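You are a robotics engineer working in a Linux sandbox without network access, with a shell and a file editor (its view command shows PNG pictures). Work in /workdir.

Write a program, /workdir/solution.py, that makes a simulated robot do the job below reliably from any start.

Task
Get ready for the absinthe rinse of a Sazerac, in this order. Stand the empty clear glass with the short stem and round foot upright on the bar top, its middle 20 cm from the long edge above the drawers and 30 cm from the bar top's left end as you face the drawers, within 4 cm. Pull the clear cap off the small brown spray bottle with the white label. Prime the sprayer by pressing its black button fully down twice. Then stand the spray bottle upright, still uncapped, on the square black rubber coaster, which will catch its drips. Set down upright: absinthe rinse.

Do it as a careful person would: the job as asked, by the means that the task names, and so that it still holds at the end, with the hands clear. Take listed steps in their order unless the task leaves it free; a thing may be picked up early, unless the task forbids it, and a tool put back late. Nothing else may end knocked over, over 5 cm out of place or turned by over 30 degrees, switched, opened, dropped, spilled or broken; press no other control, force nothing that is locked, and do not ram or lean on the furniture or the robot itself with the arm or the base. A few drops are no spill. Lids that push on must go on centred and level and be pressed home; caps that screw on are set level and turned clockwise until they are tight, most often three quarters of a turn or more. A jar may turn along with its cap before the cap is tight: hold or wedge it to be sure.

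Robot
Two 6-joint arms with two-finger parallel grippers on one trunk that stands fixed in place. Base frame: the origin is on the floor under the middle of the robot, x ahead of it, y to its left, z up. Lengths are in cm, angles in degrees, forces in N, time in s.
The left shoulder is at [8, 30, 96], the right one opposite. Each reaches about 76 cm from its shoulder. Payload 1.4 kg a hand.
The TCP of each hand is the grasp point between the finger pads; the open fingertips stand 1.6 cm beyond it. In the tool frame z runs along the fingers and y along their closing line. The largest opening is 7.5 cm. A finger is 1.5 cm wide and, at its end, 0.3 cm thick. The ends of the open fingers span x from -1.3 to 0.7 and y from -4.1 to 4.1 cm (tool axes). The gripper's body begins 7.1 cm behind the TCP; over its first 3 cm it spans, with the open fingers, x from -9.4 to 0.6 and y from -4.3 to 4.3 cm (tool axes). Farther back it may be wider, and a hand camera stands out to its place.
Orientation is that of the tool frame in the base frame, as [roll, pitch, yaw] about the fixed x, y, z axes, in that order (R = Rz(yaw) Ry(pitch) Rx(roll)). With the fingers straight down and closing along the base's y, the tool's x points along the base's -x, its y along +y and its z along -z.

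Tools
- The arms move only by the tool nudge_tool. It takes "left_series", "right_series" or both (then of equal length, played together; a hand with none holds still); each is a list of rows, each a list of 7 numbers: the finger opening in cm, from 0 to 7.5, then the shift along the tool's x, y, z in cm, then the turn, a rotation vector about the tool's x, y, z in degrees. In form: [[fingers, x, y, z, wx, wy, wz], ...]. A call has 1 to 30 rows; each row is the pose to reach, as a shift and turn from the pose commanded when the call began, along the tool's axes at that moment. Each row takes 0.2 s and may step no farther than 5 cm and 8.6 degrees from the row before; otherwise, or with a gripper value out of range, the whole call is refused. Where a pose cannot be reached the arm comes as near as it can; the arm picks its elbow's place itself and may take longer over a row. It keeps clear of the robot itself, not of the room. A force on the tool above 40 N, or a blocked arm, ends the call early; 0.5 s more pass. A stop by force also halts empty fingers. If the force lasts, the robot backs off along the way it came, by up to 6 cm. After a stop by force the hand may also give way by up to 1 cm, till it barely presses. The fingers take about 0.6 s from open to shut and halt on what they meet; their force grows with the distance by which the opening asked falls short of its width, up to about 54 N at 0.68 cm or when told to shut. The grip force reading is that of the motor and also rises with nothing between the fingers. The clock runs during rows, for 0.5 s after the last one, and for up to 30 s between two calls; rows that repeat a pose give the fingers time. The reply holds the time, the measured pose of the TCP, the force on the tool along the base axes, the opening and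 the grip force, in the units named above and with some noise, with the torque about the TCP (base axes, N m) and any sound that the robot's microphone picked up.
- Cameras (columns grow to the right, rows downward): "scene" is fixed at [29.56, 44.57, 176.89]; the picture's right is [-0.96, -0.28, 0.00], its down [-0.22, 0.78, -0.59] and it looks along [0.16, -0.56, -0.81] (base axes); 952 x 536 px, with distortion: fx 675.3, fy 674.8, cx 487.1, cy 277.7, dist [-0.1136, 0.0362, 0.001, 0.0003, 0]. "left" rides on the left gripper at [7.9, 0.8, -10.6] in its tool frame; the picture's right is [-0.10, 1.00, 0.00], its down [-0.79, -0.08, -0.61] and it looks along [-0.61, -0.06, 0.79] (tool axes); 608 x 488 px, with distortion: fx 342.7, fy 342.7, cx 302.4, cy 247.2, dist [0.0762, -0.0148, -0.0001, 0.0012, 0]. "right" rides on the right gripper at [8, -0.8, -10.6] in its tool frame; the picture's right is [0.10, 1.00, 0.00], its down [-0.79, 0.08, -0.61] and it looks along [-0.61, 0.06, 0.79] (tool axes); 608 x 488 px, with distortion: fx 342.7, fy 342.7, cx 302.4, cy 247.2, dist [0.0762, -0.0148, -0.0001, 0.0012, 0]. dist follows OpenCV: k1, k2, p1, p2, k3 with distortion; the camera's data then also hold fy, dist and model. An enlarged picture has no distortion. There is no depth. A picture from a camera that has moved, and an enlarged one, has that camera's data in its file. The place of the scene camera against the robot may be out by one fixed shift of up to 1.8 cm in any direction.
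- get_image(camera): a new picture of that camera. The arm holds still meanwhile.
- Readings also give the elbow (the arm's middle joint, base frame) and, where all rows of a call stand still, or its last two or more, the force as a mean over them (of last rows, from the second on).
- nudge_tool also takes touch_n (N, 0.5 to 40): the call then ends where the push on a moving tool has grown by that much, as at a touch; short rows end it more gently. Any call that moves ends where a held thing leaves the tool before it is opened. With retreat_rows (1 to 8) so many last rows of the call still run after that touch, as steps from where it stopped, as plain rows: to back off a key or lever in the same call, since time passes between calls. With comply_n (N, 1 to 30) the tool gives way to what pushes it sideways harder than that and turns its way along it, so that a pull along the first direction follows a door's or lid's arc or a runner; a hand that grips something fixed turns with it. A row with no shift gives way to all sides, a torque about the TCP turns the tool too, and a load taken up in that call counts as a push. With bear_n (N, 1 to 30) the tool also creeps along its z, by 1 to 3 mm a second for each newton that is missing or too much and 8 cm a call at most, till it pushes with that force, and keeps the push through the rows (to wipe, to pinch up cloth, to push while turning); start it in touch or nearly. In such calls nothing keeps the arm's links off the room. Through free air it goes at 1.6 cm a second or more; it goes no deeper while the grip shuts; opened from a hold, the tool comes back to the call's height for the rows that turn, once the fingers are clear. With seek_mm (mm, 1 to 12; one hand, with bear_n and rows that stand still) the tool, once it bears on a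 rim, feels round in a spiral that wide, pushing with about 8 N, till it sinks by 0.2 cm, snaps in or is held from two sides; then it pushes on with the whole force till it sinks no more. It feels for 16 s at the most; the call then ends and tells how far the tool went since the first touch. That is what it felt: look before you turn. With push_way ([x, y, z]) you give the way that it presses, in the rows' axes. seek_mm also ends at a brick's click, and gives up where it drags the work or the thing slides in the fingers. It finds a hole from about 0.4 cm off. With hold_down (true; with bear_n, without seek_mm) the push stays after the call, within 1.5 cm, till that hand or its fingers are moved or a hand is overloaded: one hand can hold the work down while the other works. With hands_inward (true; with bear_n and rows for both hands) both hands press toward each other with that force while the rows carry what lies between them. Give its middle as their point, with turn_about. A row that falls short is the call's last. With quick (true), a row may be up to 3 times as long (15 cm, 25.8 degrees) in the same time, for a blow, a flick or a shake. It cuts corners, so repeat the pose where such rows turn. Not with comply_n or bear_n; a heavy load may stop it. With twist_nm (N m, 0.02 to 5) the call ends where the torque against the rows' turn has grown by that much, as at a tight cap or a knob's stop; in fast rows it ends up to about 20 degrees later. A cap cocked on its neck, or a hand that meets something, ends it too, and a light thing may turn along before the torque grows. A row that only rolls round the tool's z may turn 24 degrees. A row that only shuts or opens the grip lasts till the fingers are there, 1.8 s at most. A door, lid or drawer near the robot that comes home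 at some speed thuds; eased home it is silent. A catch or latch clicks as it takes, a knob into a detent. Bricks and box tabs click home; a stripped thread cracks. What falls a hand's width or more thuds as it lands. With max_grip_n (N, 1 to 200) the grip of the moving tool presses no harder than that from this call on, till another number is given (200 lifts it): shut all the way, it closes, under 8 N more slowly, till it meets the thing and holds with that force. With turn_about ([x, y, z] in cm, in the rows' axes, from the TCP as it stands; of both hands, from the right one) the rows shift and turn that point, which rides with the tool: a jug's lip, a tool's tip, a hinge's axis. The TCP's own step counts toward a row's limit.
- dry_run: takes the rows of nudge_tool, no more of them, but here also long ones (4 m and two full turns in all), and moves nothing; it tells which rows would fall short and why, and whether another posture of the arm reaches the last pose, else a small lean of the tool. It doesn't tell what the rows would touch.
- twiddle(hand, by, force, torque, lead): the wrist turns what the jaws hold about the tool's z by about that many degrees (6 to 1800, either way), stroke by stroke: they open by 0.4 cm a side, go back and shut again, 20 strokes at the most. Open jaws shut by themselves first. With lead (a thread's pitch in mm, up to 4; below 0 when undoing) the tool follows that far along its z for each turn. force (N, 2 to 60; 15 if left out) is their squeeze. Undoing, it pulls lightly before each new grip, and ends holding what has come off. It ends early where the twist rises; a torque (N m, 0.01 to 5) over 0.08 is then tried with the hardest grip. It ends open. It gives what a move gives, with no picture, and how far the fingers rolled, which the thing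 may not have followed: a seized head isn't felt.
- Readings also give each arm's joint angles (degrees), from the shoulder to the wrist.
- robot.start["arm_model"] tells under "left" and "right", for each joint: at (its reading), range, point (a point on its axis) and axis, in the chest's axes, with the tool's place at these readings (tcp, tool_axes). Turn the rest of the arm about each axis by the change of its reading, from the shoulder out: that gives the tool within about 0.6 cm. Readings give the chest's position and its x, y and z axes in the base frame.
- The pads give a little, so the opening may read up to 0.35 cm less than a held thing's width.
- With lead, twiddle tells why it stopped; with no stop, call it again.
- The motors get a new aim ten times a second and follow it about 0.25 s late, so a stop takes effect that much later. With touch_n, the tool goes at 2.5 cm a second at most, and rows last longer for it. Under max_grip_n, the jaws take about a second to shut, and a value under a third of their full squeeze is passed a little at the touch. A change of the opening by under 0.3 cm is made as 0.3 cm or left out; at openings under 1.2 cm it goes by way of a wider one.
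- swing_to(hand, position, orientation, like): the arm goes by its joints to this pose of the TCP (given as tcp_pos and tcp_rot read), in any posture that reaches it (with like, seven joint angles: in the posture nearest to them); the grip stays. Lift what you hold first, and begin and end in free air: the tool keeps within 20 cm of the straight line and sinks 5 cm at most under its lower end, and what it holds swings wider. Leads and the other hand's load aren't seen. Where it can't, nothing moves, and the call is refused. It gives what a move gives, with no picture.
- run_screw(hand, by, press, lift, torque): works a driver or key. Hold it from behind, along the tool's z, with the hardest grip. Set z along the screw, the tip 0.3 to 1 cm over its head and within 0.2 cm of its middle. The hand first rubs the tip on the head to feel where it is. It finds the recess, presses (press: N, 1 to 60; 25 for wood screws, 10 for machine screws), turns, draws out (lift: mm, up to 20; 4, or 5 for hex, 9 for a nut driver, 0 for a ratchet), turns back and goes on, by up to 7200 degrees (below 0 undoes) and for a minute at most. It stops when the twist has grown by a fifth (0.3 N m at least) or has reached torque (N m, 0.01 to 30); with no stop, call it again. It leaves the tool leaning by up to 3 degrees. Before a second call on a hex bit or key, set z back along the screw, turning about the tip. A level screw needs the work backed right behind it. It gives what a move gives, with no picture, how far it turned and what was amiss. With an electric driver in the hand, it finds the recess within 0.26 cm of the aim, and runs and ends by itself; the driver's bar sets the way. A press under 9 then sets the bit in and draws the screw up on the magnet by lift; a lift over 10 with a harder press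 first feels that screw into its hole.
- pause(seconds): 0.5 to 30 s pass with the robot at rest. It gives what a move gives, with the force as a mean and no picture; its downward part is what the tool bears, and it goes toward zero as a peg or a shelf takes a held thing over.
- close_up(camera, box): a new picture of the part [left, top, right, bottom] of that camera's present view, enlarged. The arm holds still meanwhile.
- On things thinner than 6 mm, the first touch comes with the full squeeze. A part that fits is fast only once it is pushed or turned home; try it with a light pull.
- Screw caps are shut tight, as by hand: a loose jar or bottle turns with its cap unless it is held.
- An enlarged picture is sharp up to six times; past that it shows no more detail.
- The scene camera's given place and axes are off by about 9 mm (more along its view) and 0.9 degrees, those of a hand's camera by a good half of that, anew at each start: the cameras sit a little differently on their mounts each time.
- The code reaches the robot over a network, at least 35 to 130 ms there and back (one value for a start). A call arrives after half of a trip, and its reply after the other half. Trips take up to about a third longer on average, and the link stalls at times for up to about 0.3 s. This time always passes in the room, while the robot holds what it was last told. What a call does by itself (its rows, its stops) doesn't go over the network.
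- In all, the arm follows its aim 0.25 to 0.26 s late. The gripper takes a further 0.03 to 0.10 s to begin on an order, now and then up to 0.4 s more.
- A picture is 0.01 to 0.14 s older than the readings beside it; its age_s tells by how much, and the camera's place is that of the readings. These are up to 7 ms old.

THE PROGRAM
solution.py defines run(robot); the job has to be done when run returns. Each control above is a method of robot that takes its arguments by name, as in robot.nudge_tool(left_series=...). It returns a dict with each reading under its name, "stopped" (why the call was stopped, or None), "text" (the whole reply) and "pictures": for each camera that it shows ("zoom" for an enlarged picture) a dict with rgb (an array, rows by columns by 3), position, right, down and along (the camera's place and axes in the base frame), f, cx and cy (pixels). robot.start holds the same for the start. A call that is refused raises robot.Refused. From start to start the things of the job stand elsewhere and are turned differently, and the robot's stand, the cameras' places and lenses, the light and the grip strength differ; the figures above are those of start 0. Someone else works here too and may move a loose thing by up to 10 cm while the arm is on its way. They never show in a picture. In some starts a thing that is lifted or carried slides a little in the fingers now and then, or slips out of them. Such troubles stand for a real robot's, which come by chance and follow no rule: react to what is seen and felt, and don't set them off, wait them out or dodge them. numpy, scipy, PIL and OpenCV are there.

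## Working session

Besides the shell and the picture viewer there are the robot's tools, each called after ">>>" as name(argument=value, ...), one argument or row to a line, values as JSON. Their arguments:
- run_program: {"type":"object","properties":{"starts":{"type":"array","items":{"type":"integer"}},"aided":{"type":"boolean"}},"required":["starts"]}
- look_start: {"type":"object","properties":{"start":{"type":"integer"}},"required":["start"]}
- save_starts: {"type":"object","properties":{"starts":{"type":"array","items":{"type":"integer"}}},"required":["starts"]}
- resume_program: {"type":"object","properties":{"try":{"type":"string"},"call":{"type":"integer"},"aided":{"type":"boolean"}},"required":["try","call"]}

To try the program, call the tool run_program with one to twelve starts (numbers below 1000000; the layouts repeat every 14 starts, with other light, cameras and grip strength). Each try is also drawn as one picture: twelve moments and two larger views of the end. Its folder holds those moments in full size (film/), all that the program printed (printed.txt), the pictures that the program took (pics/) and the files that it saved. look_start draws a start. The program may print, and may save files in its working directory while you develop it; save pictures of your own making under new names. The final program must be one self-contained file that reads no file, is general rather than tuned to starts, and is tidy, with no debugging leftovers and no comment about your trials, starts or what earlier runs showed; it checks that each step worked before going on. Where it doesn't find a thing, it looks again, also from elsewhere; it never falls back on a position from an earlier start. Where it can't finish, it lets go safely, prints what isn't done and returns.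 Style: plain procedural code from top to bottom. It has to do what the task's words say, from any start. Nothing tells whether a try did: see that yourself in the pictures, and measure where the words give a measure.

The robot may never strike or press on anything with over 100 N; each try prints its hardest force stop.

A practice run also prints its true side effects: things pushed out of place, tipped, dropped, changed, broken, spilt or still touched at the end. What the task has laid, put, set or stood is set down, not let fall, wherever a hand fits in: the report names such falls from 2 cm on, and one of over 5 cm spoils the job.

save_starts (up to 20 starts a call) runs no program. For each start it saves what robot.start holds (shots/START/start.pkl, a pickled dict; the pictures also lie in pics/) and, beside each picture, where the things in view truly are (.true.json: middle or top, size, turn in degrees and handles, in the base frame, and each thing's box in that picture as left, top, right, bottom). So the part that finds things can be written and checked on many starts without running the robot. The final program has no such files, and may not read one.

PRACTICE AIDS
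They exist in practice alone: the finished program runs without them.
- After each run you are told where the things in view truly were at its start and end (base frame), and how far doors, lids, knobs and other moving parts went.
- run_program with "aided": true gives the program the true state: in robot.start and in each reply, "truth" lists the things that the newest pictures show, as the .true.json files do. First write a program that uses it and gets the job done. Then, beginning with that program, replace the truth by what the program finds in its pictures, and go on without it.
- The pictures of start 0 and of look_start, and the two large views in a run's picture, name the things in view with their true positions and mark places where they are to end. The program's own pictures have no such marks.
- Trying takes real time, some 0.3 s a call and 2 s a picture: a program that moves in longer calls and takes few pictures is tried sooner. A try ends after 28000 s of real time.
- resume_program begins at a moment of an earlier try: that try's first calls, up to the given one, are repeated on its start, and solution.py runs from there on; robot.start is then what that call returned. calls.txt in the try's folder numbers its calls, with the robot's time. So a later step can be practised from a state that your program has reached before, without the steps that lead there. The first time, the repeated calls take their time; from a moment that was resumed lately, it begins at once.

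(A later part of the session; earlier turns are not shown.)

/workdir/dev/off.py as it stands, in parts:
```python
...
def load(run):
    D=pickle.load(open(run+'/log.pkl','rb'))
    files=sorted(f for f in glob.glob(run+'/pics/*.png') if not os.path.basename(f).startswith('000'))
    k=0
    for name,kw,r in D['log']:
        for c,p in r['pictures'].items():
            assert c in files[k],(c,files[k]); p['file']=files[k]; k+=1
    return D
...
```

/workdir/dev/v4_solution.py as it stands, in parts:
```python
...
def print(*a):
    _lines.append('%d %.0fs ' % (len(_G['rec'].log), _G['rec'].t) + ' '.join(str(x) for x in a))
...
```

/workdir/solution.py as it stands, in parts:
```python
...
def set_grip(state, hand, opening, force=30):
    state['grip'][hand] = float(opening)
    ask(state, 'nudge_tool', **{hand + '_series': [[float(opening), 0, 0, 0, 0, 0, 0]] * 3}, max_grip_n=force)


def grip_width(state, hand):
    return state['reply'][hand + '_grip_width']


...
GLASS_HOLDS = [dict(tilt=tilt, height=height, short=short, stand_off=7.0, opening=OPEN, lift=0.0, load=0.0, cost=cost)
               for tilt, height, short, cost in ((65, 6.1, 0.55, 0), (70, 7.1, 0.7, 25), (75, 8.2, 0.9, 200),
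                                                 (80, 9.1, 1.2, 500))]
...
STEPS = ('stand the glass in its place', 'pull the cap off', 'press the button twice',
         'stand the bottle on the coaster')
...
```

```bash
cd /workdir && ls runs | tail -30 && ls dev && cat dev/rec.py && cat dev/odd.sh dev/brief.sh
```

```text
020_start75
021_start64
022_start100
022_start89
022_start90
022_start91
022_start92
022_start93
022_start94
022_start95
022_start96
022_start97
022_start98
022_start99
023_start101
023_start102
023_start103
023_start104
023_start105
023_start106
023_start107
023_start108
023_start109
023_start110
023_start111
023_start93
024_start104
024_start108
024_start109
024_start93
ba.py
bench.py
bench2.py
brief.sh
e1.py
e2.py
ends.py
expA.py
expB.py
expC.py
exp_common.py
explore1.py
fing.py
gap.py
grasps.py
inject.py
kin.py
leads.py
mkexp.py
odd.sh
off.py
rec.py
reg.py
show.py
slides.py
stats.py
survey0.py
t1.py
t10.py
t11.py
t12.py
t13.py
t14.py
t15.py
t16.py
t17.py
t18.py
t19.py
t2.py
t20.py
t21.py
t22.py
t3.py
t30.py
t31.py
t32.py
t33.py
t4.py
t5.py
t6.py
t7.py
t8.py
t9.py
tplan.py
util.py
v1_solution.py
v2_solution.py
v3_solution.py
v4_solution.py
v5_final.py


# ---- development recorder
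import pickle as _pk, time as _tm, traceback as _tb, builtins as _bi
class _Rec:
    def __init__(s, robot):
        s._r = robot; s.start = robot.start; s.Refused = robot.Refused; s.log = []; s.t = 0; s.pics = 0
    def __getattr__(s, name):
        def call(**kw):
            r = getattr(s._r, name)(**kw); s.t = r.get('time_s', s.t)
            q = {k: v for k, v in r.items() if k not in ('pictures', 'text')}
            q['pictures'] = {c: dict({k: v for k, v in p.items() if k != 'rgb'}) for c, p in r['pictures'].items()}
            s.log.append((name, kw, q))
            odd = {k: v for k, v in r.items() if 'out of reach' in k or k == 'heard' or k == 'stopped' and v}
            if odd: print('   !!', odd, '')
            return r
        return call
_run = run
_lines, _G = [], {'searches': []}
def print(*a):
    _lines.append('%d %.0fs ' % (len(_G['rec'].log), _G['rec'].t) + ' '.join(str(x) for x in a))
def _wrap(name, before=None, after=None):
    f = globals()[name]
    def g(*a, **k):
        if before: print(name, before(*a, **k))
        r = f(*a, **k)
        if after:
            t = after(r, *a, **k)
            if t is not None: print('  ' + name, t)
        return r
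    globals()[name] = g
def _arm(S, h):
    r = S['reply']; return '%s err %s at %s F %s w %s' % (h[0], read_pose(r, h)[0] - arm_frames(h, S['aim'][h])[0], true_pose(S, h).round(1), r[h + '_contact_force'], r[h + '_grip_width'])
def _searched(r, v, name, c, hv):
    _G['searches'].append((len(_G['rec'].log), name, np.array(c), hv, r, {k: x for k, x in v.items() if k != 'rgb' and k != 'pairs'}))
    return '%s %s %s d %s s %.2f' % (v.get('hand', 'scene'), name, r[0].round(1), r[0] - np.array(c), r[1]) + (' tool %s' % ((r[0] - v['tcp']) @ v['tool']) if hv[2] else '')
_wrap('new_state', after=lambda r, *a: _G.update(S=r))
_wrap('calibrate', after=lambda r, S: '%d %.2f %s' % (len(S['matched']), r, S['scene_error']))
_wrap('find_corner', after=lambda r, *a: r)
_wrap('search', after=lambda r, v, name, c, hv, *a: _searched(r, v, name, c, hv))
_wrap('search_coaster', after=lambda r, v, c, hv, th: _searched(r, v, 'coaster', c, hv))
_wrap('carry', before=lambda S, n, t: '%s %s t%d %s y%d -> %s y%d' % (n, t['hand'], t['hold']['tilt'], t['bases'][0, :2], t['yaws'][0], t['bases'][-1, :2], t['yaws'][-1]))
_wrap('come_down', before=lambda S, h, n, hold, y: '%s %s t%d y%d' % (h, n, hold['tilt'], y))
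_wrap('come_opposite', before=lambda S, h, hold, y: '%s t%d y%d' % (h, hold['tilt'], y))
_wrap('go_in', after=lambda r, S, h, *a: _arm(S, h))
_wrap('set_grip', after=lambda r, S, h, o, *a: '%s %s' % (o, _arm(S, h)) if S.get('low', {}).get(h) else None)
_wrap('bear', after=lambda r, S, h, f, *a: '%.1f %s' % (f, _arm(S, h)))
_wrap('move', after=lambda r, S, h, *a: _arm(S, h) if S.get('low', {}).get(h) else None)
_wrap('foot_height', after=lambda r, *a: '%.2f' % r)
def _near(S, h, q, *a):
    low = S['low'][h] or {}; c, rad = body(S, h, np.array(q), max(S['grip'][h], 0.1))
    for n in S['at'].keys() & HEIGHT.keys():
        if n == low.get('carries'): continue
        g = gaps(c, rad, S['at'][n], n)[:, 10 if low and n == _G.get(h) else 0:]
        if g.min() < 1.0 and not (n == _G.get(h) and g.min() > 0.1) and n != 'cap': print('   near', h, n, '%.1f' % g.min(), 'ball', g.min(0).argmin())
_send = send
def send(S, h, q, *a):
    _near(S, h, q); _send(S, h, q, *a)
_wrap('come_down', before=lambda S, h, n, *a: _G.update({h: n}) or '')
_wrap('come_opposite', before=lambda S, h, *a: _G.update({h: 'bottle'}) or '')
_wrap('look', before=lambda S, *a: '')
def run(robot):
    rec = _G['rec'] = _Rec(robot); t0 = _tm.process_time()
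    np.set_printoptions(suppress=True, precision=2, linewidth=200)
    try:
        _run(rec)
    except Exception:
        _lines.append(_tb.format_exc()); pass
    _pk.dump(dict(start={k: v for k, v in robot.start.items()}, log=rec.log, searches=_G['searches']), open('log.pkl', 'wb'))
    _pk.dump({k: v for k, v in _G['S'].items() if k not in ('robot', 'scene', 'matched', 'reply')}, open('state.pkl', 'wb'))
    open('log.txt', 'w').write('\n'.join(_lines) + '\ncpu %.0f\n' % (_tm.process_time() - t0))
    _bi.print(_lines[-1][-150:])
#!/bin/bash
# odd.sh RUN... : only carries and troubles
for r in "$@"; do echo "== $(basename $r)"; grep -v "s   [a-z]\|come_down\|come_opp\| look $\|'heard'" /workdir/runs/$(basename $r)/log.txt | cut -c1-${W:-150}; done
#!/bin/bash
# brief.sh RUN... : the key lines of each log
for r in "$@"; do echo "== $r"; grep -v "  move \|  bear \|search scene\|search_coaster\|set_grip\|  go_in\|find_corner\| look $" /workdir/runs/$r/log.txt | sed 's/ from the side//; s/search //' | cut -c1-${W:-130}; done
```

```bash
cd /workdir && for r in runs/024_start109 runs/023_start108; do echo == $r; grep -n -B22 -A8 "pop" $r/log.txt | cut -c1-220 | head -70; done
```

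```text
== runs/024_start109
110-123 186s   search right bottle [41.8 12.9 93.1] d [-0.02 -0.04  0.06] s 1.01 tool [5.48 0.05 2.69]
111-124 189s   set_grip 0 r err [ 0.05  0.08 -0.21] at [ 42.   12.6  99.1 109.6  66.9] F [1.6, 0.7, 2.5] w 3.73
112-125 190s   bear 6.0 r err [ 0.01  0.05 -0.47] at [ 41.9  12.6  98.9 109.8  66.5] F [6.7, 2.9, 9.3] w 3.73
113-125 190s come_opposite 
114-125 190s come_opposite left t50 y289
115-128 197s   search scene glass [50.5  5.7 93. ] d [-7.23  0.1   0.  ] s 0.25
116-130 202s   search left bottle [42.2 12.4 93.2] d [ 0.11 -0.12  0.15] s 0.83 tool [ 6.64  0.06 11.56]
117-131 204s   move l err [-0.01  0.03 -0.28] at [ 41.4  14.6 104.8 -70.1  49.9] F [-2.9, 0.9, -1.8] w 3.0
118-134 206s   search left bottle [42.1 12.4 93.2] d [-0.08 -0.03  0.03] s 0.80 tool [ 7.7  -0.01  9.42]
119-135 208s   move l err [ 0.01  0.03 -0.07] at [ 41.9  13.  105.1 -70.3  49.8] F [1.9, 1.1, -0.1] w 3.0
120-135 208s   go_in l err [ 0.01  0.03 -0.07] at [ 41.9  13.  105.1 -70.3  49.8] F [1.9, 1.1, -0.1] w 3.0
121-136 209s   set_grip 0 l err [-0.01 -0.06 -0.13] at [ 41.9  12.9 105.  -70.3  49.7] F [-0.5, -0.1, -0.3] w 1.89
122-137 210s   bear 7.0 r err [ 0.01  0.06 -0.53] at [ 41.9  12.6  98.8 109.8  66.7] F [-0.1, -0.7, 8.1] w 3.72
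123-138 211s   bear -4.0 l err [ 0.08  0.   -0.06] at [ 41.9  13.  105.1 -70.2  49.9] F [-4.3, 1.0, -5.1] w 1.89
124-139 212s   bear 9.0 r err [ 0.01  0.04 -0.57] at [ 41.9  12.6  98.8 109.7  66.7] F [5.0, 2.1, 11.0] w 3.72
125-140 213s   bear -6.0 l err [ 0.05 -0.08  0.  ] at [ 41.9  12.9 105.1 -70.3  49.9] F [-3.6, 0.6, -7.3] w 1.89
126-141 215s   bear 11.0 r err [ 0.03 -0.03 -0.72] at [ 41.9  12.5  98.6 109.7  66.5] F [-1.9, -1.5, 10.8] w 3.72
127-142 216s   bear -8.0 l err [ 0.08 -0.06  0.04] at [ 41.9  12.9 105.2 -70.2  50. ] F [-3.3, 0.3, -8.7] w 1.89
128-143 217s   bear 13.0 r err [-0.06 -0.06 -0.79] at [ 41.9  12.5  98.6 109.7  66.4] F [-1.4, -0.2, 12.1] w 3.72
129-144 218s   bear -10.0 l err [ 0.07 -0.12  0.08] at [ 41.9  12.9 105.2 -70.3  50.1] F [1.3, 1.9, -7.7] w 1.89
130-145 219s   bear 15.0 r err [-0.08 -0.08 -0.88] at [ 41.8  12.4  98.5 109.6  66.3] F [-1.0, -1.1, 14.6] w 3.72
131-146 220s   bear -12.0 l err [ 0.1  -0.1   0.12] at [ 42.   12.9 105.2 -70.2  50.1] F [-1.5, 0.2, -10.9] w 1.89
132:147 223s    !! {'stopped': 'stopped in row 2 (left hand): the held thing left the tool; the commanded pose is now the measured one', 'heard': 'pop, thud'} 
133-147 223s Beginning the step anew: the robot stopped in row 2 (left hand): the held thing left the tool; the commanded pose is now the measured one.
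134-148 224s    !! {'stopped': 'stopped in row 1 (left hand): the held thing left the tool; the commanded pose is now the measured one'} 
135-148 224s Beginning the step anew: the robot stopped in row 1 (left hand): the held thing left the tool; the commanded pose is now the measured one.
136-150 226s   set_grip 3.0 l err [-0.84 -0.47 -0.14] at [ 43.   11.9 109.1 -71.7  57. ] F [-0.2, 0.3, 0.3] w 2.99
137-151 230s   move l err [-0.01 -0.02 -0.1 ] at [ 40.5  16.7 108.6 -70.3  50. ] F [6.2, 1.3, 3.5] w 3.0
138-156 240s   set_grip 6.4 r err [ 0.01 -0.01 -0.19] at [ 42.   12.4  99.  109.4  67.1] F [4.0, 1.9, 1.0] w 6.44
139-157 242s   move r err [-0.12 -0.06 -0.19] at [ 43.7   7.3  99.8 109.7  66.7] F [-7.3, -2.3, -2.5] w 6.44
140-160 251s look 
== runs/023_start108
124-129 202s   search left sprayer [ 41.6 -17.1  93. ] d [-0.11 -0.34  0.03] s 0.59 tool [ 9.54  3.73 12.5 ]
125-131 205s   search left bottle [ 41.5 -17.   93.1] d [-0.22 -0.29  0.09] s 0.80 tool [ 3.94 -0.11  8.37]
126-132 207s   move l err [-0.03  0.05  0.12] at [  42.   -14.4   99.5 -102.7   66.8] F [-8.1, 5.7, -1.8] w 6.5
127-137 210s   search left bottle [ 41.6 -16.8  93.2] d [0.13 0.19 0.06] s 0.88 tool [ 4.62 -0.18  4.75]
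128-138 212s   move l err [0.04 0.05 0.08] at [  41.8  -16.4   99.5 -102.4   67. ] F [-4.0, 3.8, -0.3] w 6.5
129-138 212s   go_in l err [0.04 0.05 0.08] at [  41.8  -16.4   99.5 -102.4   67. ] F [-4.0, 3.8, -0.3] w 6.5
130-139 212s   search left bottle [ 41.5 -17.   93.1] d [-0.19 -0.17 -0.06] s 0.83 tool [ 5.67 -0.16  3.13]
131-140 215s   set_grip 0 l err [0.05 0.03 0.16] at [  41.8  -16.4   99.6 -102.6   67.1] F [-5.1, 3.8, -0.1] w 3.71
132-141 216s   bear 6.0 l err [ 0.05  0.04 -0.03] at [  41.8  -16.4   99.4 -102.3   66.5] F [3.8, -1.8, 7.9] w 3.71
133-141 216s come_opposite 
134-141 216s come_opposite right t50 y77
135-144 224s   search scene glass [57.6 16.2 93. ] d [0. 0. 0.] s 0.54
136-146 227s   search right bottle [ 41.8 -16.2  92.6] d [ 0.07  0.48 -0.45] s 0.89 tool [ 6.95  0.15 12.31]
137-147 230s   move r err [-0.09  0.02 -0.01] at [ 41.2 -18.4 104.5  77.4  50.1] F [3.9, -1.6, 1.9] w 2.99
138-148 230s   search right bottle [ 41.7 -16.3  92.7] d [-0.11 -0.07  0.12] s 0.87 tool [ 7.67 -0.03  9.24]
139-149 231s   move r err [ 0.24 -0.06 -0.11] at [ 41.8 -17.  104.5  77.4  50. ] F [-6.3, -0.2, -3.9] w 2.99
140-151 233s   go_in r err [-0.09  0.01 -0.05] at [ 41.5 -16.9 104.6  77.5  49.6] F [0.9, -0.4, -2.3] w 2.99
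141-152 235s   set_grip 0 r err [ 0.09 -0.03  0.05] at [ 41.6 -17.  104.7  77.2  49.5] F [3.8, -1.0, -0.6] w 1.91
142-153 235s   bear 7.0 l err [ 0.02 -0.01 -0.1 ] at [  41.7  -16.4   99.4 -102.5   66.5] F [-1.2, 1.9, 7.2] w 3.71
143-154 236s   bear -4.0 r err [ 0.1  -0.02  0.13] at [ 41.7 -17.  104.7  77.2  49.7] F [2.0, -1.0, -4.3] w 1.91
144-155 237s   bear 9.0 l err [ 0.07  0.05 -0.17] at [  41.8  -16.4   99.3 -102.4   66.4] F [1.9, -0.7, 10.7] w 3.71
145-156 238s   bear -6.0 r err [ 0.11 -0.03  0.14] at [ 41.7 -17.  104.7  77.2  49.7] F [-2.4, 0.2, -10.5] w 1.91
146:157 240s    !! {'stopped': 'stopped in row 2 (right hand): the held thing left the tool; the commanded pose is now the measured one', 'heard': 'pop'} 
147-157 240s Beginning the step anew: the robot stopped in row 2 (right hand): the held thing left the tool; the commanded pose is now the measured one.
148-159 243s   set_grip 3.0 r err [0. 0. 0.] at [ 42.  -16.3 106.8  78.   53.4] F [0.2, 0.6, 0.0] w 2.99
149-160 246s   move r err [-0.16  0.05  0.04] at [ 40.5 -20.8 108.3  77.4  49.9] F [6.3, -1.7, 3.2] w 2.99
150-165 255s   set_grip 6.4 l err [ 0.08  0.01 -0.03] at [  41.8  -16.4   99.6 -102.5   66.9] F [2.1, -0.6, 1.1] w 6.41
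151-166 258s   move l err [ 0.02 -0.04 -0.81] at [  42.9  -11.1   99.2 -102.    65.9] F [9.9, -6.8, 0.8] w 6.41
152-169 266s look 
153-170 266s   search scene glass [57.6 16.1 93. ] d [ 0.06 -0.03  0.  ] s 0.46
154-170 266s   search scene bottle [ 41.8 -16.8  93. ] d [ 0.03 -0.12  0.  ] s 0.69
```

```bash
cd /workdir && ls runs/024_start109 runs/024_start109/film | head -50; W=140 dev/odd.sh 024_start109 023_start108 | head -60
```

```text
runs/024_start109:
calls.txt
film
film.png
log.pkl
log.txt
pics
printed.txt
solution.py
state.pkl

runs/024_start109/film:
00_0s.png
01_25s.png
02_60s.png
03_86s.png
04_114s.png
05_142s.png
06_187s.png
07_237s.png
08_296s.png
09_372s.png
10_464s.png
11_571s.png
== 024_start109
32 39s carry bottle right t67 [58.2  -1.75] y28 -> [42.1  12.75] y49
65 99s carry glass right t65 [ 74.83 -25.81] y3 -> [56.96  5.31] y34
147 223s Beginning the step anew: the robot stopped in row 2 (left hand): the held thing left the tool; the commanded pose is now the measur
148 224s    !! {'stopped': 'stopped in row 1 (left hand): the held thing left the tool; the commanded pose is now the measured one'} 
148 224s Beginning the step anew: the robot stopped in row 1 (left hand): the held thing left the tool; the commanded pose is now the measur
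161 251s carry bottle right t67 [42.18 12.33] y49 -> [41.84  2.76] y42
229 347s Beginning the step anew: the cap has already fallen off.
241 372s carry bottle left t67 [41.49  2.48] y2 -> [41.63 -5.24] y-44
332 522s carry bottle right t67 [41.1  -4.99] y-4 -> [ 63.8  -16.81] y12
366 571s Done.
cpu 60
== 023_start108
32 36s carry bottle left t67 [57.79 -4.18] y-3 -> [ 41.78 -16.79] y-52
67 97s carry glass left t65 [68.03 -2.78] y-27 -> [57.17 16.  ] y-15
78 118s Beginning the step anew: the left hand does not see the glass from the side where it should be.
84 130s carry glass right t65 [ 71.88 -10.56] y36 -> [57.17 16.  ] y41
157 240s Beginning the step anew: the robot stopped in row 2 (right hand): the held thing left the tool; the commanded pose is now the measu
170 266s carry bottle left t67 [ 41.76 -16.84] y-52 -> [42.09 13.21] y25
263 391s Beginning the step anew: the button did not click.
275 418s carry bottle right t67 [41.6  12.83] y50 -> [44.07 11.19] y47
290 441s    !! {'stopped': 'stopped in row 7 (right hand): the held thing left the tool; the commanded pose is now the measured one'} 
290 441s Beginning the step anew: the robot stopped in row 7 (right hand): the held thing left the tool; the commanded pose is now the measu
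299 455s carry bottle right t67 [41.63 12.71] y30 -> [44.07 11.19] y27
330 498s carry bottle right t67 [43.43 10.97] y27 -> [44.07 11.19] y27
357 538s carry bottle right t67 [43.67 10.88] y27 -> [44.07 11.19] y27
441 649s Beginning the step anew: the button did not click.
453 676s carry bottle right t67 [43.83 10.92] y27 -> [42.01  5.21] y44
539 789s Beginning the step anew: the button did not click.
610 889s Beginning the step anew: the button did not click.
622 917s carry bottle right t67 [41.71  4.68] y44 -> [46.03  7.17] y42
709 1030s Beginning the step anew: the button did not click.
782 1132s Beginning the step anew: the button did not click.
794 1159s carry bottle right t67 [45.85  6.94] y42 -> [50.01  5.13] y38
822 1201s Not done: press the button twice; stand the bottle on the coaster.
cpu 113
```

```bash
cd /workdir && for r in runs/0{11,12,13,14,15,16,17,18,19,23,24}_*; do if [ -f $r/log.txt ] && grep -q "left the tool" $r/log.txt; then echo "== $r"; grep -E "carry |left the tool|'pop|come_opposite . *t50" $r/log.txt | grep -v "Beginning" | cut -c1-110; fi; done | head -120
```

```text
== runs/012_start54
30 37s carry bottle right t67 [53.96 -0.49] y31 -> [43.15 13.13] y49
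59 92s carry glass right t65 [ 73.32 -11.6 ] y15 -> [58.28  8.32] y36
127 202s    !! {'heard': 'pop'} 
183 304s carry bottle right t67 [42.88 12.39] y48 -> [55.11 -9.7 ] y22
199 329s    !! {'stopped': 'stopped in row 7 (right hand): the held thing left the tool; the commanded pose is
199 329s the right arm stopped: stopped in row 7 (right hand): the held thing left the tool; the commanded pos
206 342s carry bottle right t67 [43.1 12.1] y48 -> [55.11 -9.7 ] y22
== runs/014_start58
30 36s carry glass left t70 [73.92  6.12] y-19 -> [51.9  32.22] y32
74 109s carry bottle left t67 [61.57 23.27] y53 -> [39.15 13.07] y32
147 214s    !! {'heard': 'pop'} 
205 315s carry bottle right t67 [38.95 12.71] y52 -> [50.89  4.8 ] y27
226 344s    !! {'stopped': 'stopped in row 9 (right hand): the held thing left the tool; the commanded pose is
232 356s carry bottle right t67 [42.55 11.45] y48 -> [50.89  4.8 ] y27
== runs/015_start66
30 36s carry bottle left t67 [57.79 -4.31] y-3 -> [ 41.66 -18.81] y-53
52 77s    !! {'stopped': 'stopped in row 9 (left hand): the held thing left the tool; the commanded pose is no
58 89s carry glass left t65 [68.02 -2.81] y-27 -> [57.26 15.9 ] y-15
69 113s carry glass left t65 [62.36 -6.87] y-33 -> [57.26 15.9 ] y-15
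142 218s    !! {'heard': 'pop'} 
204 322s carry bottle left t67 [ 49.63 -15.85] y-46 -> [48.16 -6.87] y-41
== runs/015_start67
30 36s carry bottle right t67 [58.18 -1.6 ] y28 -> [42.07 14.97] y51
69 102s carry glass right t65 [ 74.94 -25.63] y3 -> [56.93  5.61] y34
203 299s    !! {'heard': 'pop'} 
258 402s carry bottle right t67 [41.72 15.18] y51 -> [ 63.81 -16.69] y12
274 424s    !! {'stopped': 'stopped in row 7 (right hand): the held thing left the tool; the commanded pose is
283 442s carry bottle right t67 [41.5  15.04] y51 -> [ 63.81 -16.59] y13
== runs/016_start86
30 36s carry glass left t70 [73.94  6.02] y-19 -> [51.74 32.09] y32
38 63s carry glass left t65 [68.99  3.31] y-22 -> [51.74 32.09] y32
75 122s carry bottle left t67 [61.64 23.14] y52 -> [39.09 12.87] y32
144 222s    !! {'heard': 'pop'} 
195 319s carry bottle right t67 [38.62 12.52] y52 -> [50.96  4.7 ] y27
217 348s    !! {'stopped': 'stopped in row 5 (right hand): the held thing left the tool; the commanded pose is
223 359s carry bottle right t67 [39.36 11.95] y51 -> [50.96  4.7 ] y27
== runs/023_start104
32 38s carry bottle right t67 [58.58  1.56] y30 -> [ 54.88 -27.15] y3
71 103s carry glass right t70 [73.71 -9.14] y17 -> [68.49  2.21] y27
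108 164s carry glass left t65 [68.8   3.04] y-23 -> [68.27 13.09] y-15
260 401s carry bottle right t67 [ 54.91 -27.05] y23 -> [ 50.88 -26.92] y43
280 429s    !! {'stopped': 'stopped in row 7 (right hand): the held thing left the tool; the commanded pose is
289 442s carry bottle right t67 [ 54.65 -26.84] y-16 -> [ 50.88 -26.92] y-36
466 704s carry bottle right t67 [ 50.57 -26.85] y44 -> [ 50.65 -30.92] y38
== runs/023_start108
32 36s carry bottle left t67 [57.79 -4.18] y-3 -> [ 41.78 -16.79] y-52
67 97s carry glass left t65 [68.03 -2.78] y-27 -> [57.17 16.  ] y-15
84 130s carry glass right t65 [ 71.88 -10.56] y36 -> [57.17 16.  ] y41
157 240s    !! {'stopped': 'stopped in row 2 (right hand): the held thing left the tool; the commanded pose is
170 266s carry bottle left t67 [ 41.76 -16.84] y-52 -> [42.09 13.21] y25
275 418s carry bottle right t67 [41.6  12.83] y50 -> [44.07 11.19] y47
290 441s    !! {'stopped': 'stopped in row 7 (right hand): the held thing left the tool; the commanded pose is
299 455s carry bottle right t67 [41.63 12.71] y30 -> [44.07 11.19] y27
330 498s carry bottle right t67 [43.43 10.97] y27 -> [44.07 11.19] y27
357 538s carry bottle right t67 [43.67 10.88] y27 -> [44.07 11.19] y27
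453 676s carry bottle right t67 [43.83 10.92] y27 -> [42.01  5.21] y44
622 917s carry bottle right t67 [41.71  4.68] y44 -> [46.03  7.17] y42
794 1159s carry bottle right t67 [45.85  6.94] y42 -> [50.01  5.13] y38
== runs/024_start109
32 39s carry bottle right t67 [58.2  -1.75] y28 -> [42.1  12.75] y49
65 99s carry glass right t65 [ 74.83 -25.81] y3 -> [56.96  5.31] y34
147 223s    !! {'stopped': 'stopped in row 2 (left hand): the held thing left the tool; the commanded pose is 
148 224s    !! {'stopped': 'stopped in row 1 (left hand): the held thing left the tool; the commanded pose is 
161 251s carry bottle right t67 [42.18 12.33] y49 -> [41.84  2.76] y42
241 372s carry bottle left t67 [41.49  2.48] y2 -> [41.63 -5.24] y-44
332 522s carry bottle right t67 [41.1  -4.99] y-4 -> [ 63.8  -16.81] y12
```

```bash
cd /workdir && cat > /tmp/a.py <<'E'
import pickle,glob,numpy as np
for r in ['024_start109','023_start108','015_start66','016_start86','023_start104']:
    L=pickle.load(open(f'runs/{r}/log.pkl','rb'))['log']
    for i,(n,kw,q) in enumerate(L):
        if q.get('stopped') and 'left the tool' in q['stopped']:
            h='left' if 'left hand' in q['stopped'] else 'right'
            print(r,i)
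            for j in range(i-2,i+3):
                n,kw,q=L[j]
                if h+'_grip_width' in q: print('   ',j,n,[k for k in kw],q['time_s'],q[h+'_tcp_pos'],q[h+'_grip_width'],q[h+'_finger_force'],q.get('heard'))
            break
E
python3 /tmp/a.py
```

```text
024_start109 146
    144 nudge_tool ['right_series'] 218.9 [42.36, 13.5, 105.17] 1.89 29.5 None
    145 nudge_tool ['left_series'] 219.9 [42.39, 13.52, 105.21] 1.89 29.8 None
    146 nudge_tool ['right_series'] 222.6 [44.24, 12.95, 109.24] 0.0 33.0 pop, thud
    147 nudge_tool ['left_series'] 223.7 [44.25, 12.99, 109.22] 0.0 33.9 None
    148 nudge_tool ['left_series'] 224.7 [44.25, 12.99, 109.23] 0.0 33.5 None
023_start108 156
    154 nudge_tool ['left_series'] 237.4 [42.63, -16.82, 105.25] 1.91 28.4 None
    155 nudge_tool ['right_series'] 238.4 [42.64, -16.82, 105.27] 1.91 28.2 None
    156 nudge_tool ['left_series'] 240.3 [42.9, -16.19, 107.42] 0.0 24.8 pop
    157 nudge_tool ['right_series'] 241.2 [42.9, -16.19, 107.43] 0.0 25.1 None
    158 nudge_tool ['right_series', 'max_grip_n'] 242.6 [42.9, -16.19, 107.42] 2.99 0.0 None
015_start66 51
    51 nudge_tool ['left_series'] 77.1 [49.05, -15.46, 103.33] 2.17 28.8 None
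    52 nudge_tool ['left_series'] 78.2 [49.09, -15.42, 103.3] 2.17 28.3 None
    53 nudge_tool ['left_series', 'max_grip_n'] 79.5 [49.09, -15.42, 103.3] 6.45 0.0 None
016_start86 216
    216 nudge_tool ['right_series'] 348.0 [42.51, 10.57, 102.86] 2.07 28.2 None
    217 nudge_tool ['right_series'] 349.0 [42.52, 10.56, 102.87] 2.07 27.9 None
    218 nudge_tool ['right_series', 'max_grip_n'] 350.4 [42.52, 10.55, 102.87] 6.42 0.4 None
023_start104 279
    277 nudge_tool ['right_series', 'max_grip_n'] 425.4 [55.1, -24.1, 101.43] 3.77 25.8 None
    278 nudge_tool ['right_series'] 426.3 [55.09, -24.07, 101.47] 3.77 25.8 None
    279 nudge_tool ['right_series'] 429.3 [55.35, -24.29, 104.69] 2.17 26.7 None
    280 swing_to ['hand', 'position', 'like', 'orientation'] 430.0 [55.35, -24.29, 104.69] 2.17 26.6 None
    281 nudge_tool ['left_series'] 431.2 [55.35, -24.29, 104.69] 2.17 26.2 None
```

View /workdir/runs/024_start109/film.png

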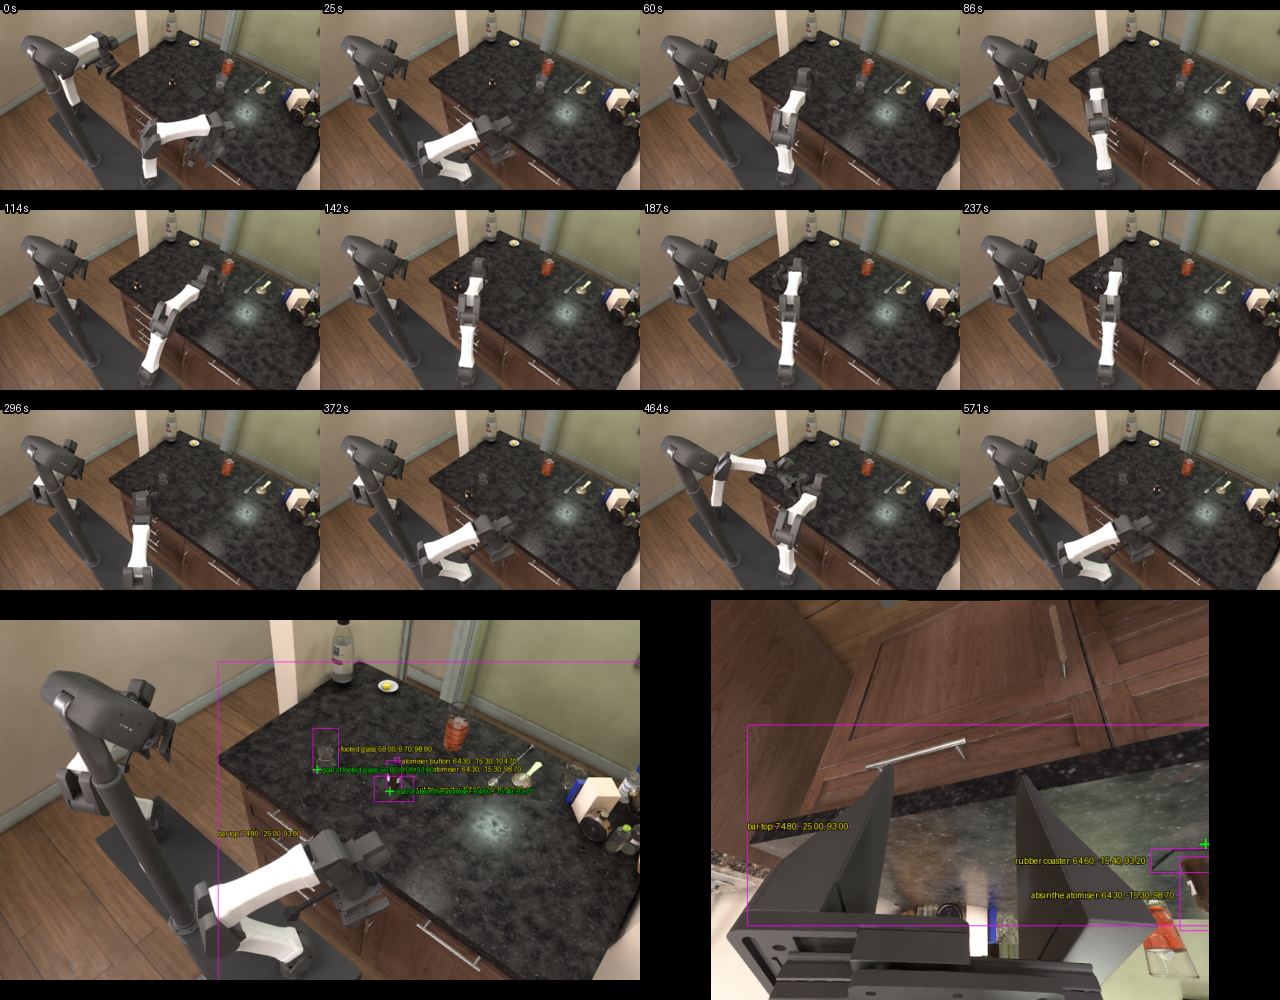

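```bash
cd /workdir && cat > /tmp/a.py <<'E'
import pickle,glob,numpy as np
for r in sorted(glob.glob('runs/0[12]*/log.pkl')):
    try: L=pickle.load(open(r,'rb'))['log']
    except Exception as e: continue
    for i,(n,kw,q) in enumerate(L):
        if 'pop' in str(q.get('heard')):
            p=L[i-1][2]
            h='left' if p['left_grip_width']<2.3 else 'right'
            mv=[k for k in kw if 'series' in k][0]
            print(r[5:-8],i,h,'OWN' if mv.startswith(h) else 'holder','rise %.1f'%(q[h+'_tcp_pos'][2]-p[h+'_tcp_pos'][2]),'w',p[h+'_grip_width'],q[h+'_grip_width'],'ff',p[h+'_finger_force'],q.get('heard'),'dt %.1f'%(q['time_s']-p['time_s']))
E
python3 /tmp/a.py
```

```text
010_start35 111 left holder rise 4.4 w 1.89 1.89 ff 28.6 pop dt 1.0
010_start36 117 right OWN rise 4.6 w 1.9 1.94 ff 26.6 pop dt 1.0
011_start42 92 left OWN rise 3.3 w 1.89 1.92 ff 26.5 pop dt 1.0
011_start43 119 left holder rise 1.2 w 1.9 1.9 ff 27.0 pop dt 1.1
011_start44 117 right OWN rise 3.9 w 1.87 1.87 ff 28.0 pop dt 1.0
011_start45 108 right holder rise 1.9 w 1.87 1.87 ff 30.6 pop dt 1.1
011_start46 121 left OWN rise 5.7 w 1.88 1.88 ff 28.6 pop dt 1.0
011_start47 114 right holder rise 1.0 w 1.87 1.87 ff 26.0 pop dt 1.0
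012_start48 138 right holder rise 0.3 w 1.89 1.89 ff 26.2 pop dt 1.1
012_start49 98 left holder rise 5.0 w 1.88 1.88 ff 28.0 pop dt 1.0
012_start50 109 right holder rise 1.6 w 1.89 1.89 ff 32.1 pop dt 1.0
012_start51 111 left OWN rise 5.5 w 1.88 1.88 ff 30.1 pop dt 0.9
012_start52 120 right holder rise 1.1 w 1.88 1.88 ff 28.1 pop dt 0.9
012_start53 119 left OWN rise 3.0 w 1.89 1.89 ff 29.1 pop dt 0.9
012_start54 126 left holder rise 0.7 w 1.88 1.88 ff 31.1 pop dt 1.0
012_start55 149 left OWN rise 4.5 w 1.88 1.92 ff 28.5 pop dt 1.0
014_start56 156 left OWN rise 3.0 w 1.9 1.9 ff 26.5 pop dt 1.0
014_start57 141 left holder rise 1.0 w 1.9 1.9 ff 26.5 pop dt 0.9
014_start58 146 right OWN rise 6.6 w 1.89 1.89 ff 28.1 pop dt 1.0
014_start59 155 right OWN rise 5.2 w 1.89 1.89 ff 30.7 pop dt 1.0
014_start60 139 left holder rise 1.1 w 1.9 1.9 ff 27.5 pop dt 1.0
014_start61 148 right OWN rise 1.3 w 1.9 1.9 ff 26.5 pop dt 1.0
014_start63 105 left holder rise 0.5 w 1.89 1.89 ff 28.1 pop dt 1.0
015_start62 199 right OWN rise 5.0 w 1.89 1.89 ff 30.5 pop dt 1.0
015_start64 151 right OWN rise 2.2 w 1.87 1.87 ff 26.6 pop dt 1.0
015_start65 152 left OWN rise 1.5 w 1.89 1.89 ff 30.3 pop dt 1.0
015_start66 141 right holder rise 0.6 w 1.89 1.89 ff 29.0 pop dt 1.0
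015_start67 202 left holder rise 1.4 w 1.89 1.89 ff 29.2 pop dt 1.1
015_start68 136 left OWN rise 1.7 w 1.87 1.86 ff 30.7 pop dt 1.0
015_start69 149 left OWN rise 4.1 w 1.89 1.89 ff 29.1 pop dt 1.0
015_start70 141 left OWN rise 3.7 w 1.9 1.9 ff 25.8 pop dt 0.9
015_start71 173 left OWN rise 1.8 w 1.91 1.91 ff 26.6 pop dt 1.0
015_start72 144 right holder rise 3.7 w 1.92 1.9 ff 26.7 pop dt 1.5
015_start73 138 right OWN rise 3.5 w 1.86 1.86 ff 30.4 pop dt 1.2
015_start74 141 left OWN rise 4.9 w 1.9 1.9 ff 27.3 pop dt 1.0
016_start75 140 right holder rise 0.8 w 1.87 1.87 ff 25.9 pop dt 1.0
016_start76 178 right holder rise 0.9 w 1.85 1.85 ff 31.5 pop dt 1.0
016_start77 109 left OWN rise 2.6 w 1.89 1.89 ff 27.7 pop dt 1.4
016_start78 148 right OWN rise 3.9 w 1.91 1.91 ff 31.5 pop dt 0.9
016_start79 147 left OWN rise 4.2 w 1.9 1.9 ff 30.6 pop dt 1.0
016_start80 142 right holder rise 2.6 w 1.89 1.89 ff 29.2 pop dt 1.0
016_start81 138 right OWN rise 0.7 w 1.89 1.89 ff 28.4 pop dt 1.2
016_start82 143 left OWN rise 1.5 w 1.9 1.9 ff 25.7 pop dt 1.0
016_start83 153 left OWN rise 1.7 w 1.89 1.89 ff 29.3 pop dt 0.9
016_start84 137 left OWN rise 4.9 w 1.89 1.89 ff 25.7 pop dt 1.0
016_start85 152 left OWN rise 5.0 w 1.9 1.9 ff 26.2 pop dt 1.0
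016_start86 143 right holder rise 0.9 w 1.87 1.87 ff 28.1 pop dt 1.0
019_start77 162 right holder rise 0.7 w 1.89 1.89 ff 28.3 pop dt 1.1
019_start87 156 left OWN rise 3.3 w 1.9 1.9 ff 30.1 pop dt 1.0
019_start88 195 left holder rise 3.4 w 1.88 1.88 ff 29.3 pop dt 1.0
020_start64 192 right OWN rise 3.9 w 1.87 1.87 ff 26.1 pop dt 0.9
020_start75 158 right holder rise 0.8 w 1.96 1.96 ff 6.4 pop dt 0.9
021_start64 143 right OWN rise 3.7 w 1.95 1.91 ff 5.5 pop dt 1.5
023_start101 145 left OWN rise 1.7 w 1.88 1.88 ff 30.0 pop dt 1.2
023_start102 148 left holder rise 3.0 w 1.89 1.89 ff 28.4 pop dt 1.1
023_start103 154 right holder rise 2.7 w 1.89 1.89 ff 30.5 pop dt 1.0
023_start105 143 right OWN rise 5.1 w 1.89 1.88 ff 29.0 pop dt 1.2
023_start106 144 right OWN rise 2.9 w 1.9 1.9 ff 26.3 pop dt 1.1
023_start107 153 left OWN rise 4.8 w 1.89 1.89 ff 30.4 pop dt 1.0
023_start108 156 right holder rise 2.2 w 1.91 0.0 ff 28.2 pop dt 1.9
023_start110 137 left holder rise 0.9 w 1.89 1.89 ff 31.2 pop dt 1.0
023_start111 191 left holder rise 1.3 w 1.89 1.89 ff 29.3 pop dt 1.2
024_start104 216 left OWN rise 1.2 w 1.9 1.9 ff 25.9 pop dt 1.1
024_start108 140 right holder rise 0.7 w 1.88 1.88 ff 28.7 pop dt 0.9
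024_start109 146 left holder rise 4.0 w 1.89 0.0 ff 29.8 pop, thud dt 2.7
024_start93 150 left holder rise 1.1 w 1.89 1.89 ff 30.1 pop dt 1.1
```

```bash
cd /workdir && cat build.sh && cat > dev/inject2.py <<'E'

# ---- practice only: prefer the flat far-reach holds, and stop after the glass step
for _h, _c in zip(GLASS_HOLDS, (900, 600, 300, 0)): _h['cost'] = _c
_do_step = do_step
def do_step(state, step):
    if step != STEPS[0]: raise RuntimeError('practice ends here')
    _do_step(state, step)
E
cat > dev/inject3.py <<'E'

# ---- practice only: let the glass slide in the grip once, and stop after the glass step
_set_down = set_down
def set_down(state, hand):
    if state['low'][hand]['carries'] == 'glass':
        set_grip(state, hand, grip_width(state, hand) + 0.45, 30)
        set_grip(state, hand, 0, 30)
    _set_down(state, hand)
_do_step = do_step
def do_step(state, step):
    if step != STEPS[0]: raise RuntimeError('practice ends here')
    _do_step(state, step)
E
./build.sh dev/inject2.py && tail -8 solution.py
```

```text
#!/bin/bash
# usage: build.sh [final]   (dev build has the recorder appended)
if [ "$1" = final ]; then cat src/*.py > solution.py; else cat src/*.py "$@" dev/rec.py > solution.py; fi
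python -c "import runpy;runpy.run_path(\"solution.py\")"
    try:
        _run(rec)
    except Exception:
        _lines.append(_tb.format_exc()); pass
    _pk.dump(dict(start={k: v for k, v in robot.start.items()}, log=rec.log, searches=_G['searches']), open('log.pkl', 'wb'))
    _pk.dump({k: v for k, v in _G['S'].items() if k not in ('robot', 'scene', 'matched', 'reply')}, open('state.pkl', 'wb'))
    open('log.txt', 'w').write('\n'.join(_lines) + '\ncpu %.0f\n' % (_tm.process_time() - t0))
    _bi.print(_lines[-1][-150:])
```

>>> run_program(
  starts=[57,58,62,67],
)

```text
start 57: the program ran to its end; ended at 130 s after 84 calls; force stops 0; side effects: none; picture: runs/025_start57/film.png
truly, at the start (base frame, cm): footed glass middle [61.6, 0.0, 98.8], turned -18.0 degrees; bar top top [74.8, -5.0, 93.0], turned -90.0 degrees; absinthe atomiser middle [53.9, 18.3, 98.2], turned -97.0 degrees; atomiser button middle [53.9, 18.3, 104.3], slid to -0.0 (shut 0.0, open 0.4); rubber coaster middle [44.9, 0.1, 93.2], turned 14.0 degrees; atomiser cap middle [53.9, 18.3, 104.1], turned -97.0 degrees; top left bar cupboard drawer middle [62.1, 25.0, 77.7], slid to 0.0 (shut 0.0, open 45.5)
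truly, at the end (base frame, cm): footed glass middle [57.6, 26.4, 98.8], turned -40.0 degrees; bar top top [74.8, -5.0, 93.0], turned -90.0 degrees; absinthe atomiser middle [53.9, 18.3, 98.2], turned -97.0 degrees; atomiser button middle [53.9, 18.3, 104.3], slid to -0.0 (shut 0.0, open 0.4); rubber coaster middle [44.9, 0.1, 93.2], turned 14.0 degrees; atomiser cap middle [53.9, 18.3, 104.1], turned -97.0 degrees
truly, parts that move: atomiser button slides from 0 (shut) to 4 (open) mm: -0 at the start, -0 to -0 on the way, -0 at the end; top left bar cupboard drawer slides from 0 (shut) to 455 (open) mm: 0 at the start, 0 to 0 on the way, 0 at the end; right bar cupboard drawer slides from 0 (shut) to 455 (open) mm: 0 at the start, 0 to 0 on the way, 0 at the end
84 130s Not done: pull the cap off; press the button twice; stand the bottle on the coaster.

start 58: the program ran to its end; ended at 71 s after 43 calls; force stops 0; side effects: none; picture: runs/025_start58/film.png
truly, at the start (base frame, cm): footed glass middle [74.0, 4.7, 98.8], turned -138.0 degrees; bar top top [69.8, 0.0, 93.0], turned -90.0 degrees; absinthe atomiser middle [62.0, 22.1, 98.2], turned -119.0 degrees; atomiser button middle [62.0, 22.1, 104.3], slid to -0.0 (shut 0.0, open 0.4); rubber coaster middle [51.0, 3.9, 93.2], turned -31.0 degrees; atomiser cap middle [62.0, 22.1, 104.1], turned -119.0 degrees; top left bar cupboard drawer middle [57.1, 30.0, 77.7], slid to 0.0 (shut 0.0, open 45.5)
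truly, at the end (base frame, cm): footed glass middle [76.7, -1.5, 98.8], turned -139.0 degrees; bar top top [69.8, 0.0, 93.0], turned -90.0 degrees; absinthe atomiser middle [62.0, 22.1, 98.2], turned -119.0 degrees; atomiser button middle [62.0, 22.1, 104.3], slid to -0.0 (shut 0.0, open 0.4); rubber coaster middle [51.0, 3.9, 93.2], turned -31.0 degrees
truly, parts that move: atomiser button slides from 0 (shut) to 4 (open) mm: -0 at the start, -0 to -0 on the way, -0 at the end; top left bar cupboard drawer slides from 0 (shut) to 455 (open) mm: 0 at the start, 0 to 0 on the way, 0 at the end; right bar cupboard drawer slides from 0 (shut) to 455 (open) mm: 0 at the start, 0 to 0 on the way, 0 at the end
43 71s Not done: stand the glass in its place; pull the cap off; press the button twice; stand the bottle on the coaster.

start 62: the program ran to its end; ended at 191 s after 127 calls; force stops 0; side effects: none; picture: runs/025_start62/film.png
truly, at the start (base frame, cm): footed glass middle [73.6, -5.5, 98.8], turned -172.0 degrees; bar top top [84.8, -15.0, 93.0], turned -90.0 degrees; absinthe atomiser middle [57.9, 4.2, 98.2], turned -127.0 degrees; atomiser button middle [57.9, 4.2, 104.3], slid to -0.0 (shut 0.0, open 0.4); rubber coaster middle [57.8, -8.5, 93.2], turned 118.0 degrees; atomiser cap middle [57.9, 4.2, 104.1], turned -127.0 degrees; top left bar cupboard drawer middle [72.1, 15.0, 77.7], slid to 0.0 (shut 0.0, open 45.5); second left bar cupboard drawer middle [72.1, 15.0, 63.4], slid to 0.0 (shut 0.0, open 45.5)
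truly, at the end (base frame, cm): footed glass middle [66.6, 16.3, 98.8], turned -154.0 degrees; bar top top [84.8, -15.0, 93.0], turned -90.0 degrees; absinthe atomiser middle [57.7, -24.2, 98.3], turned -155.0 degrees; atomiser button middle [57.7, -24.2, 104.3], slid to -0.0 (shut 0.0, open 0.4); rubber coaster middle [57.8, -8.5, 93.2], turned 118.0 degrees; atomiser cap middle [57.7, -24.2, 104.1], turned -155.0 degrees
truly, parts that move: atomiser button slides from 0 (shut) to 4 (open) mm: -0 at the start, -0 to -0 on the way, -0 at the end; top left bar cupboard drawer slides from 0 (shut) to 455 (open) mm: 0 at the start, 0 to 0 on the way, 0 at the end; second left bar cupboard drawer slides from 0 (shut) to 455 (open) mm: 0 at the start, 0 to 0 on the way, 0 at the end; right bar cupboard drawer slides from 0 (shut) to 455 (open) mm: 0 at the start, 0 to 0 on the way, 0 at the end
127 190s Not done: pull the cap off; press the button twice; stand the bottle on the coaster.

start 67: the program ran to its end; ended at 161 s after 108 calls; force stops 0; side effects: none; picture: runs/025_start67/film.png
truly, at the start (base frame, cm): footed glass middle [75.7, -24.1, 98.8], turned -179.0 degrees; bar top top [74.8, -25.0, 93.0], turned -90.0 degrees; absinthe atomiser middle [58.7, -0.6, 98.2], turned -141.0 degrees; atomiser button middle [58.7, -0.6, 104.3], slid to -0.0 (shut 0.0, open 0.4); rubber coaster middle [64.6, -15.4, 93.2], turned -14.0 degrees; atomiser cap middle [58.7, -0.6, 104.1], turned -141.0 degrees
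truly, at the end (base frame, cm): footed glass middle [57.7, 7.0, 98.8], turned -147.0 degrees; bar top top [74.8, -25.0, 93.0], turned -90.0 degrees; absinthe atomiser middle [42.3, 13.6, 98.3], turned -120.0 degrees; atomiser button middle [42.3, 13.6, 104.3], slid to -0.0 (shut 0.0, open 0.4); rubber coaster middle [64.6, -15.4, 93.2], turned -14.0 degrees; atomiser cap middle [42.3, 13.6, 104.1], turned -120.0 degrees
truly, parts that move: atomiser button slides from 0 (shut) to 4 (open) mm: -0 at the start, -0 to -0 on the way, -0 at the end; top left bar cupboard drawer slides from 0 (shut) to 455 (open) mm: 0 at the start, 0 to 0 on the way, 0 at the end; right bar cupboard drawer slides from 0 (shut) to 455 (open) mm: 0 at the start, 0 to 0 on the way, 0 at the end; second left bar cupboard drawer slides from 0 (shut) to 455 (open) mm: 0 at the start, 0 to 0 on the way, 0 at the end
108 161s Not done: pull the cap off; press the button twice; stand the bottle on the coaster.
```

```bash
cd /workdir; W=150 dev/odd.sh 025_start57 025_start58 025_start62 025_start67; tail -32 runs/025_start58/log.txt | cut -c1-190
```

```text
== 025_start57
32 36s carry glass left t80 [61.03  0.27] y-18 -> [56.6 26.2] y-54
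40 61s Beginning the step anew: the left hand does not see the glass from the side where it should be.
43 67s carry glass left t80 [66.22 -5.94] y-30 -> [56.6 26.2] y-54
84 130s Giving up: practice ends here.
84 130s Not done: pull the cap off; press the button twice; stand the bottle on the coaster.
cpu 29
== 025_start58
32 38s carry glass left t80 [73.9   6.06] y-9 -> [51.9  32.22] y42
40 64s Beginning the step anew: the left hand does not see the glass from the side where it should be.
43 71s Giving up: the glass cannot be carried to its place.
43 71s Not done: stand the glass in its place; pull the cap off; press the button twice; stand the bottle on the coaster.
cpu 25
== 025_start62
32 37s carry bottle right t67 [58.42  1.51] y31 -> [ 56.76 -27.17] y3
65 95s carry glass right t80 [73.59 -9.12] y17 -> [68.78  6.24] y29
96 144s carry glass left t80 [69.04  6.56] y-20 -> [68.36 13.13] y-15
127 190s Giving up: practice ends here.
127 190s Not done: pull the cap off; press the button twice; stand the bottle on the coaster.
cpu 33
== 025_start67
32 38s carry bottle right t67 [58.18 -1.63] y28 -> [42.03 12.97] y50
66 99s carry glass right t80 [ 74.96 -25.75] y3 -> [56.93  5.61] y34
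108 161s Giving up: practice ends here.
108 161s Not done: pull the cap off; press the button twice; stand the bottle on the coaster.
cpu 30
28 38s   calibrate 8 0.12 [-0.01  0.43  0.29 -1.12 -0.27  0.37  1.1 ]
28 38s   find_corner (array([31.43, 61.9 , 93.  ]), np.float64(0.8999999999999999), np.float64(73.11606742427102))
28 38s look 
32 38s   search scene glass [73.9  6.1 93. ] d [16.61 -1.24  0.  ] s 0.59
32 38s   search scene bottle [61.5 23.2 93. ] d [ 4.25 15.91  0.  ] s 0.90
32 38s   search_coaster scene coaster [50.9  4.8 93. ] d [-6.4 -2.5  0. ] s 0.65
32 38s carry glass left t80 [73.9   6.06] y-9 -> [51.9  32.22] y42
32 38s come_down 
32 38s come_down left glass t80 y-9
35 58s   search scene glass [73.9  6.1 93. ] d [0. 0. 0.] s 0.56
35 58s   search scene bottle [61.6 23.2 93. ] d [ 0.03 -0.03  0.  ] s 0.86
35 58s   search_coaster scene coaster [50.9  4.8 93. ] d [0. 0. 0.] s 0.62
37 61s   search scene glass [73.9  6.1 93. ] d [0. 0. 0.] s 0.56
37 61s   search scene bottle [61.6 23.2 93. ] d [0. 0. 0.] s 0.87
37 61s   search_coaster scene coaster [50.9  4.8 93. ] d [0. 0. 0.] s 0.61
38 61s   search scene glass [73.9  6.1 93. ] d [0. 0. 0.] s 0.57
40 64s   search left glass from the side [76.1  0.1 93.2] d [ 2.24 -5.99  0.15] s 0.58 tool [ 7.59 -5.54 12.92]
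40 64s Beginning the step anew: the left hand does not see the glass from the side where it should be.
42 71s look 
43 71s   search scene glass [76.7 -0.1 93. ] d [ 2.83 -6.14  0.  ] s 0.51
43 71s   search scene bottle [61.6 23.2 93. ] d [0. 0. 0.] s 0.88
43 71s   search_coaster scene coaster [50.9  4.8 93. ] d [0. 0. 0.] s 0.63
43 71s Giving up: the glass cannot be carried to its place.
43 71s Not done: stand the glass in its place; pull the cap off; press the button twice; stand the bottle on the coaster.
cpu 25
```

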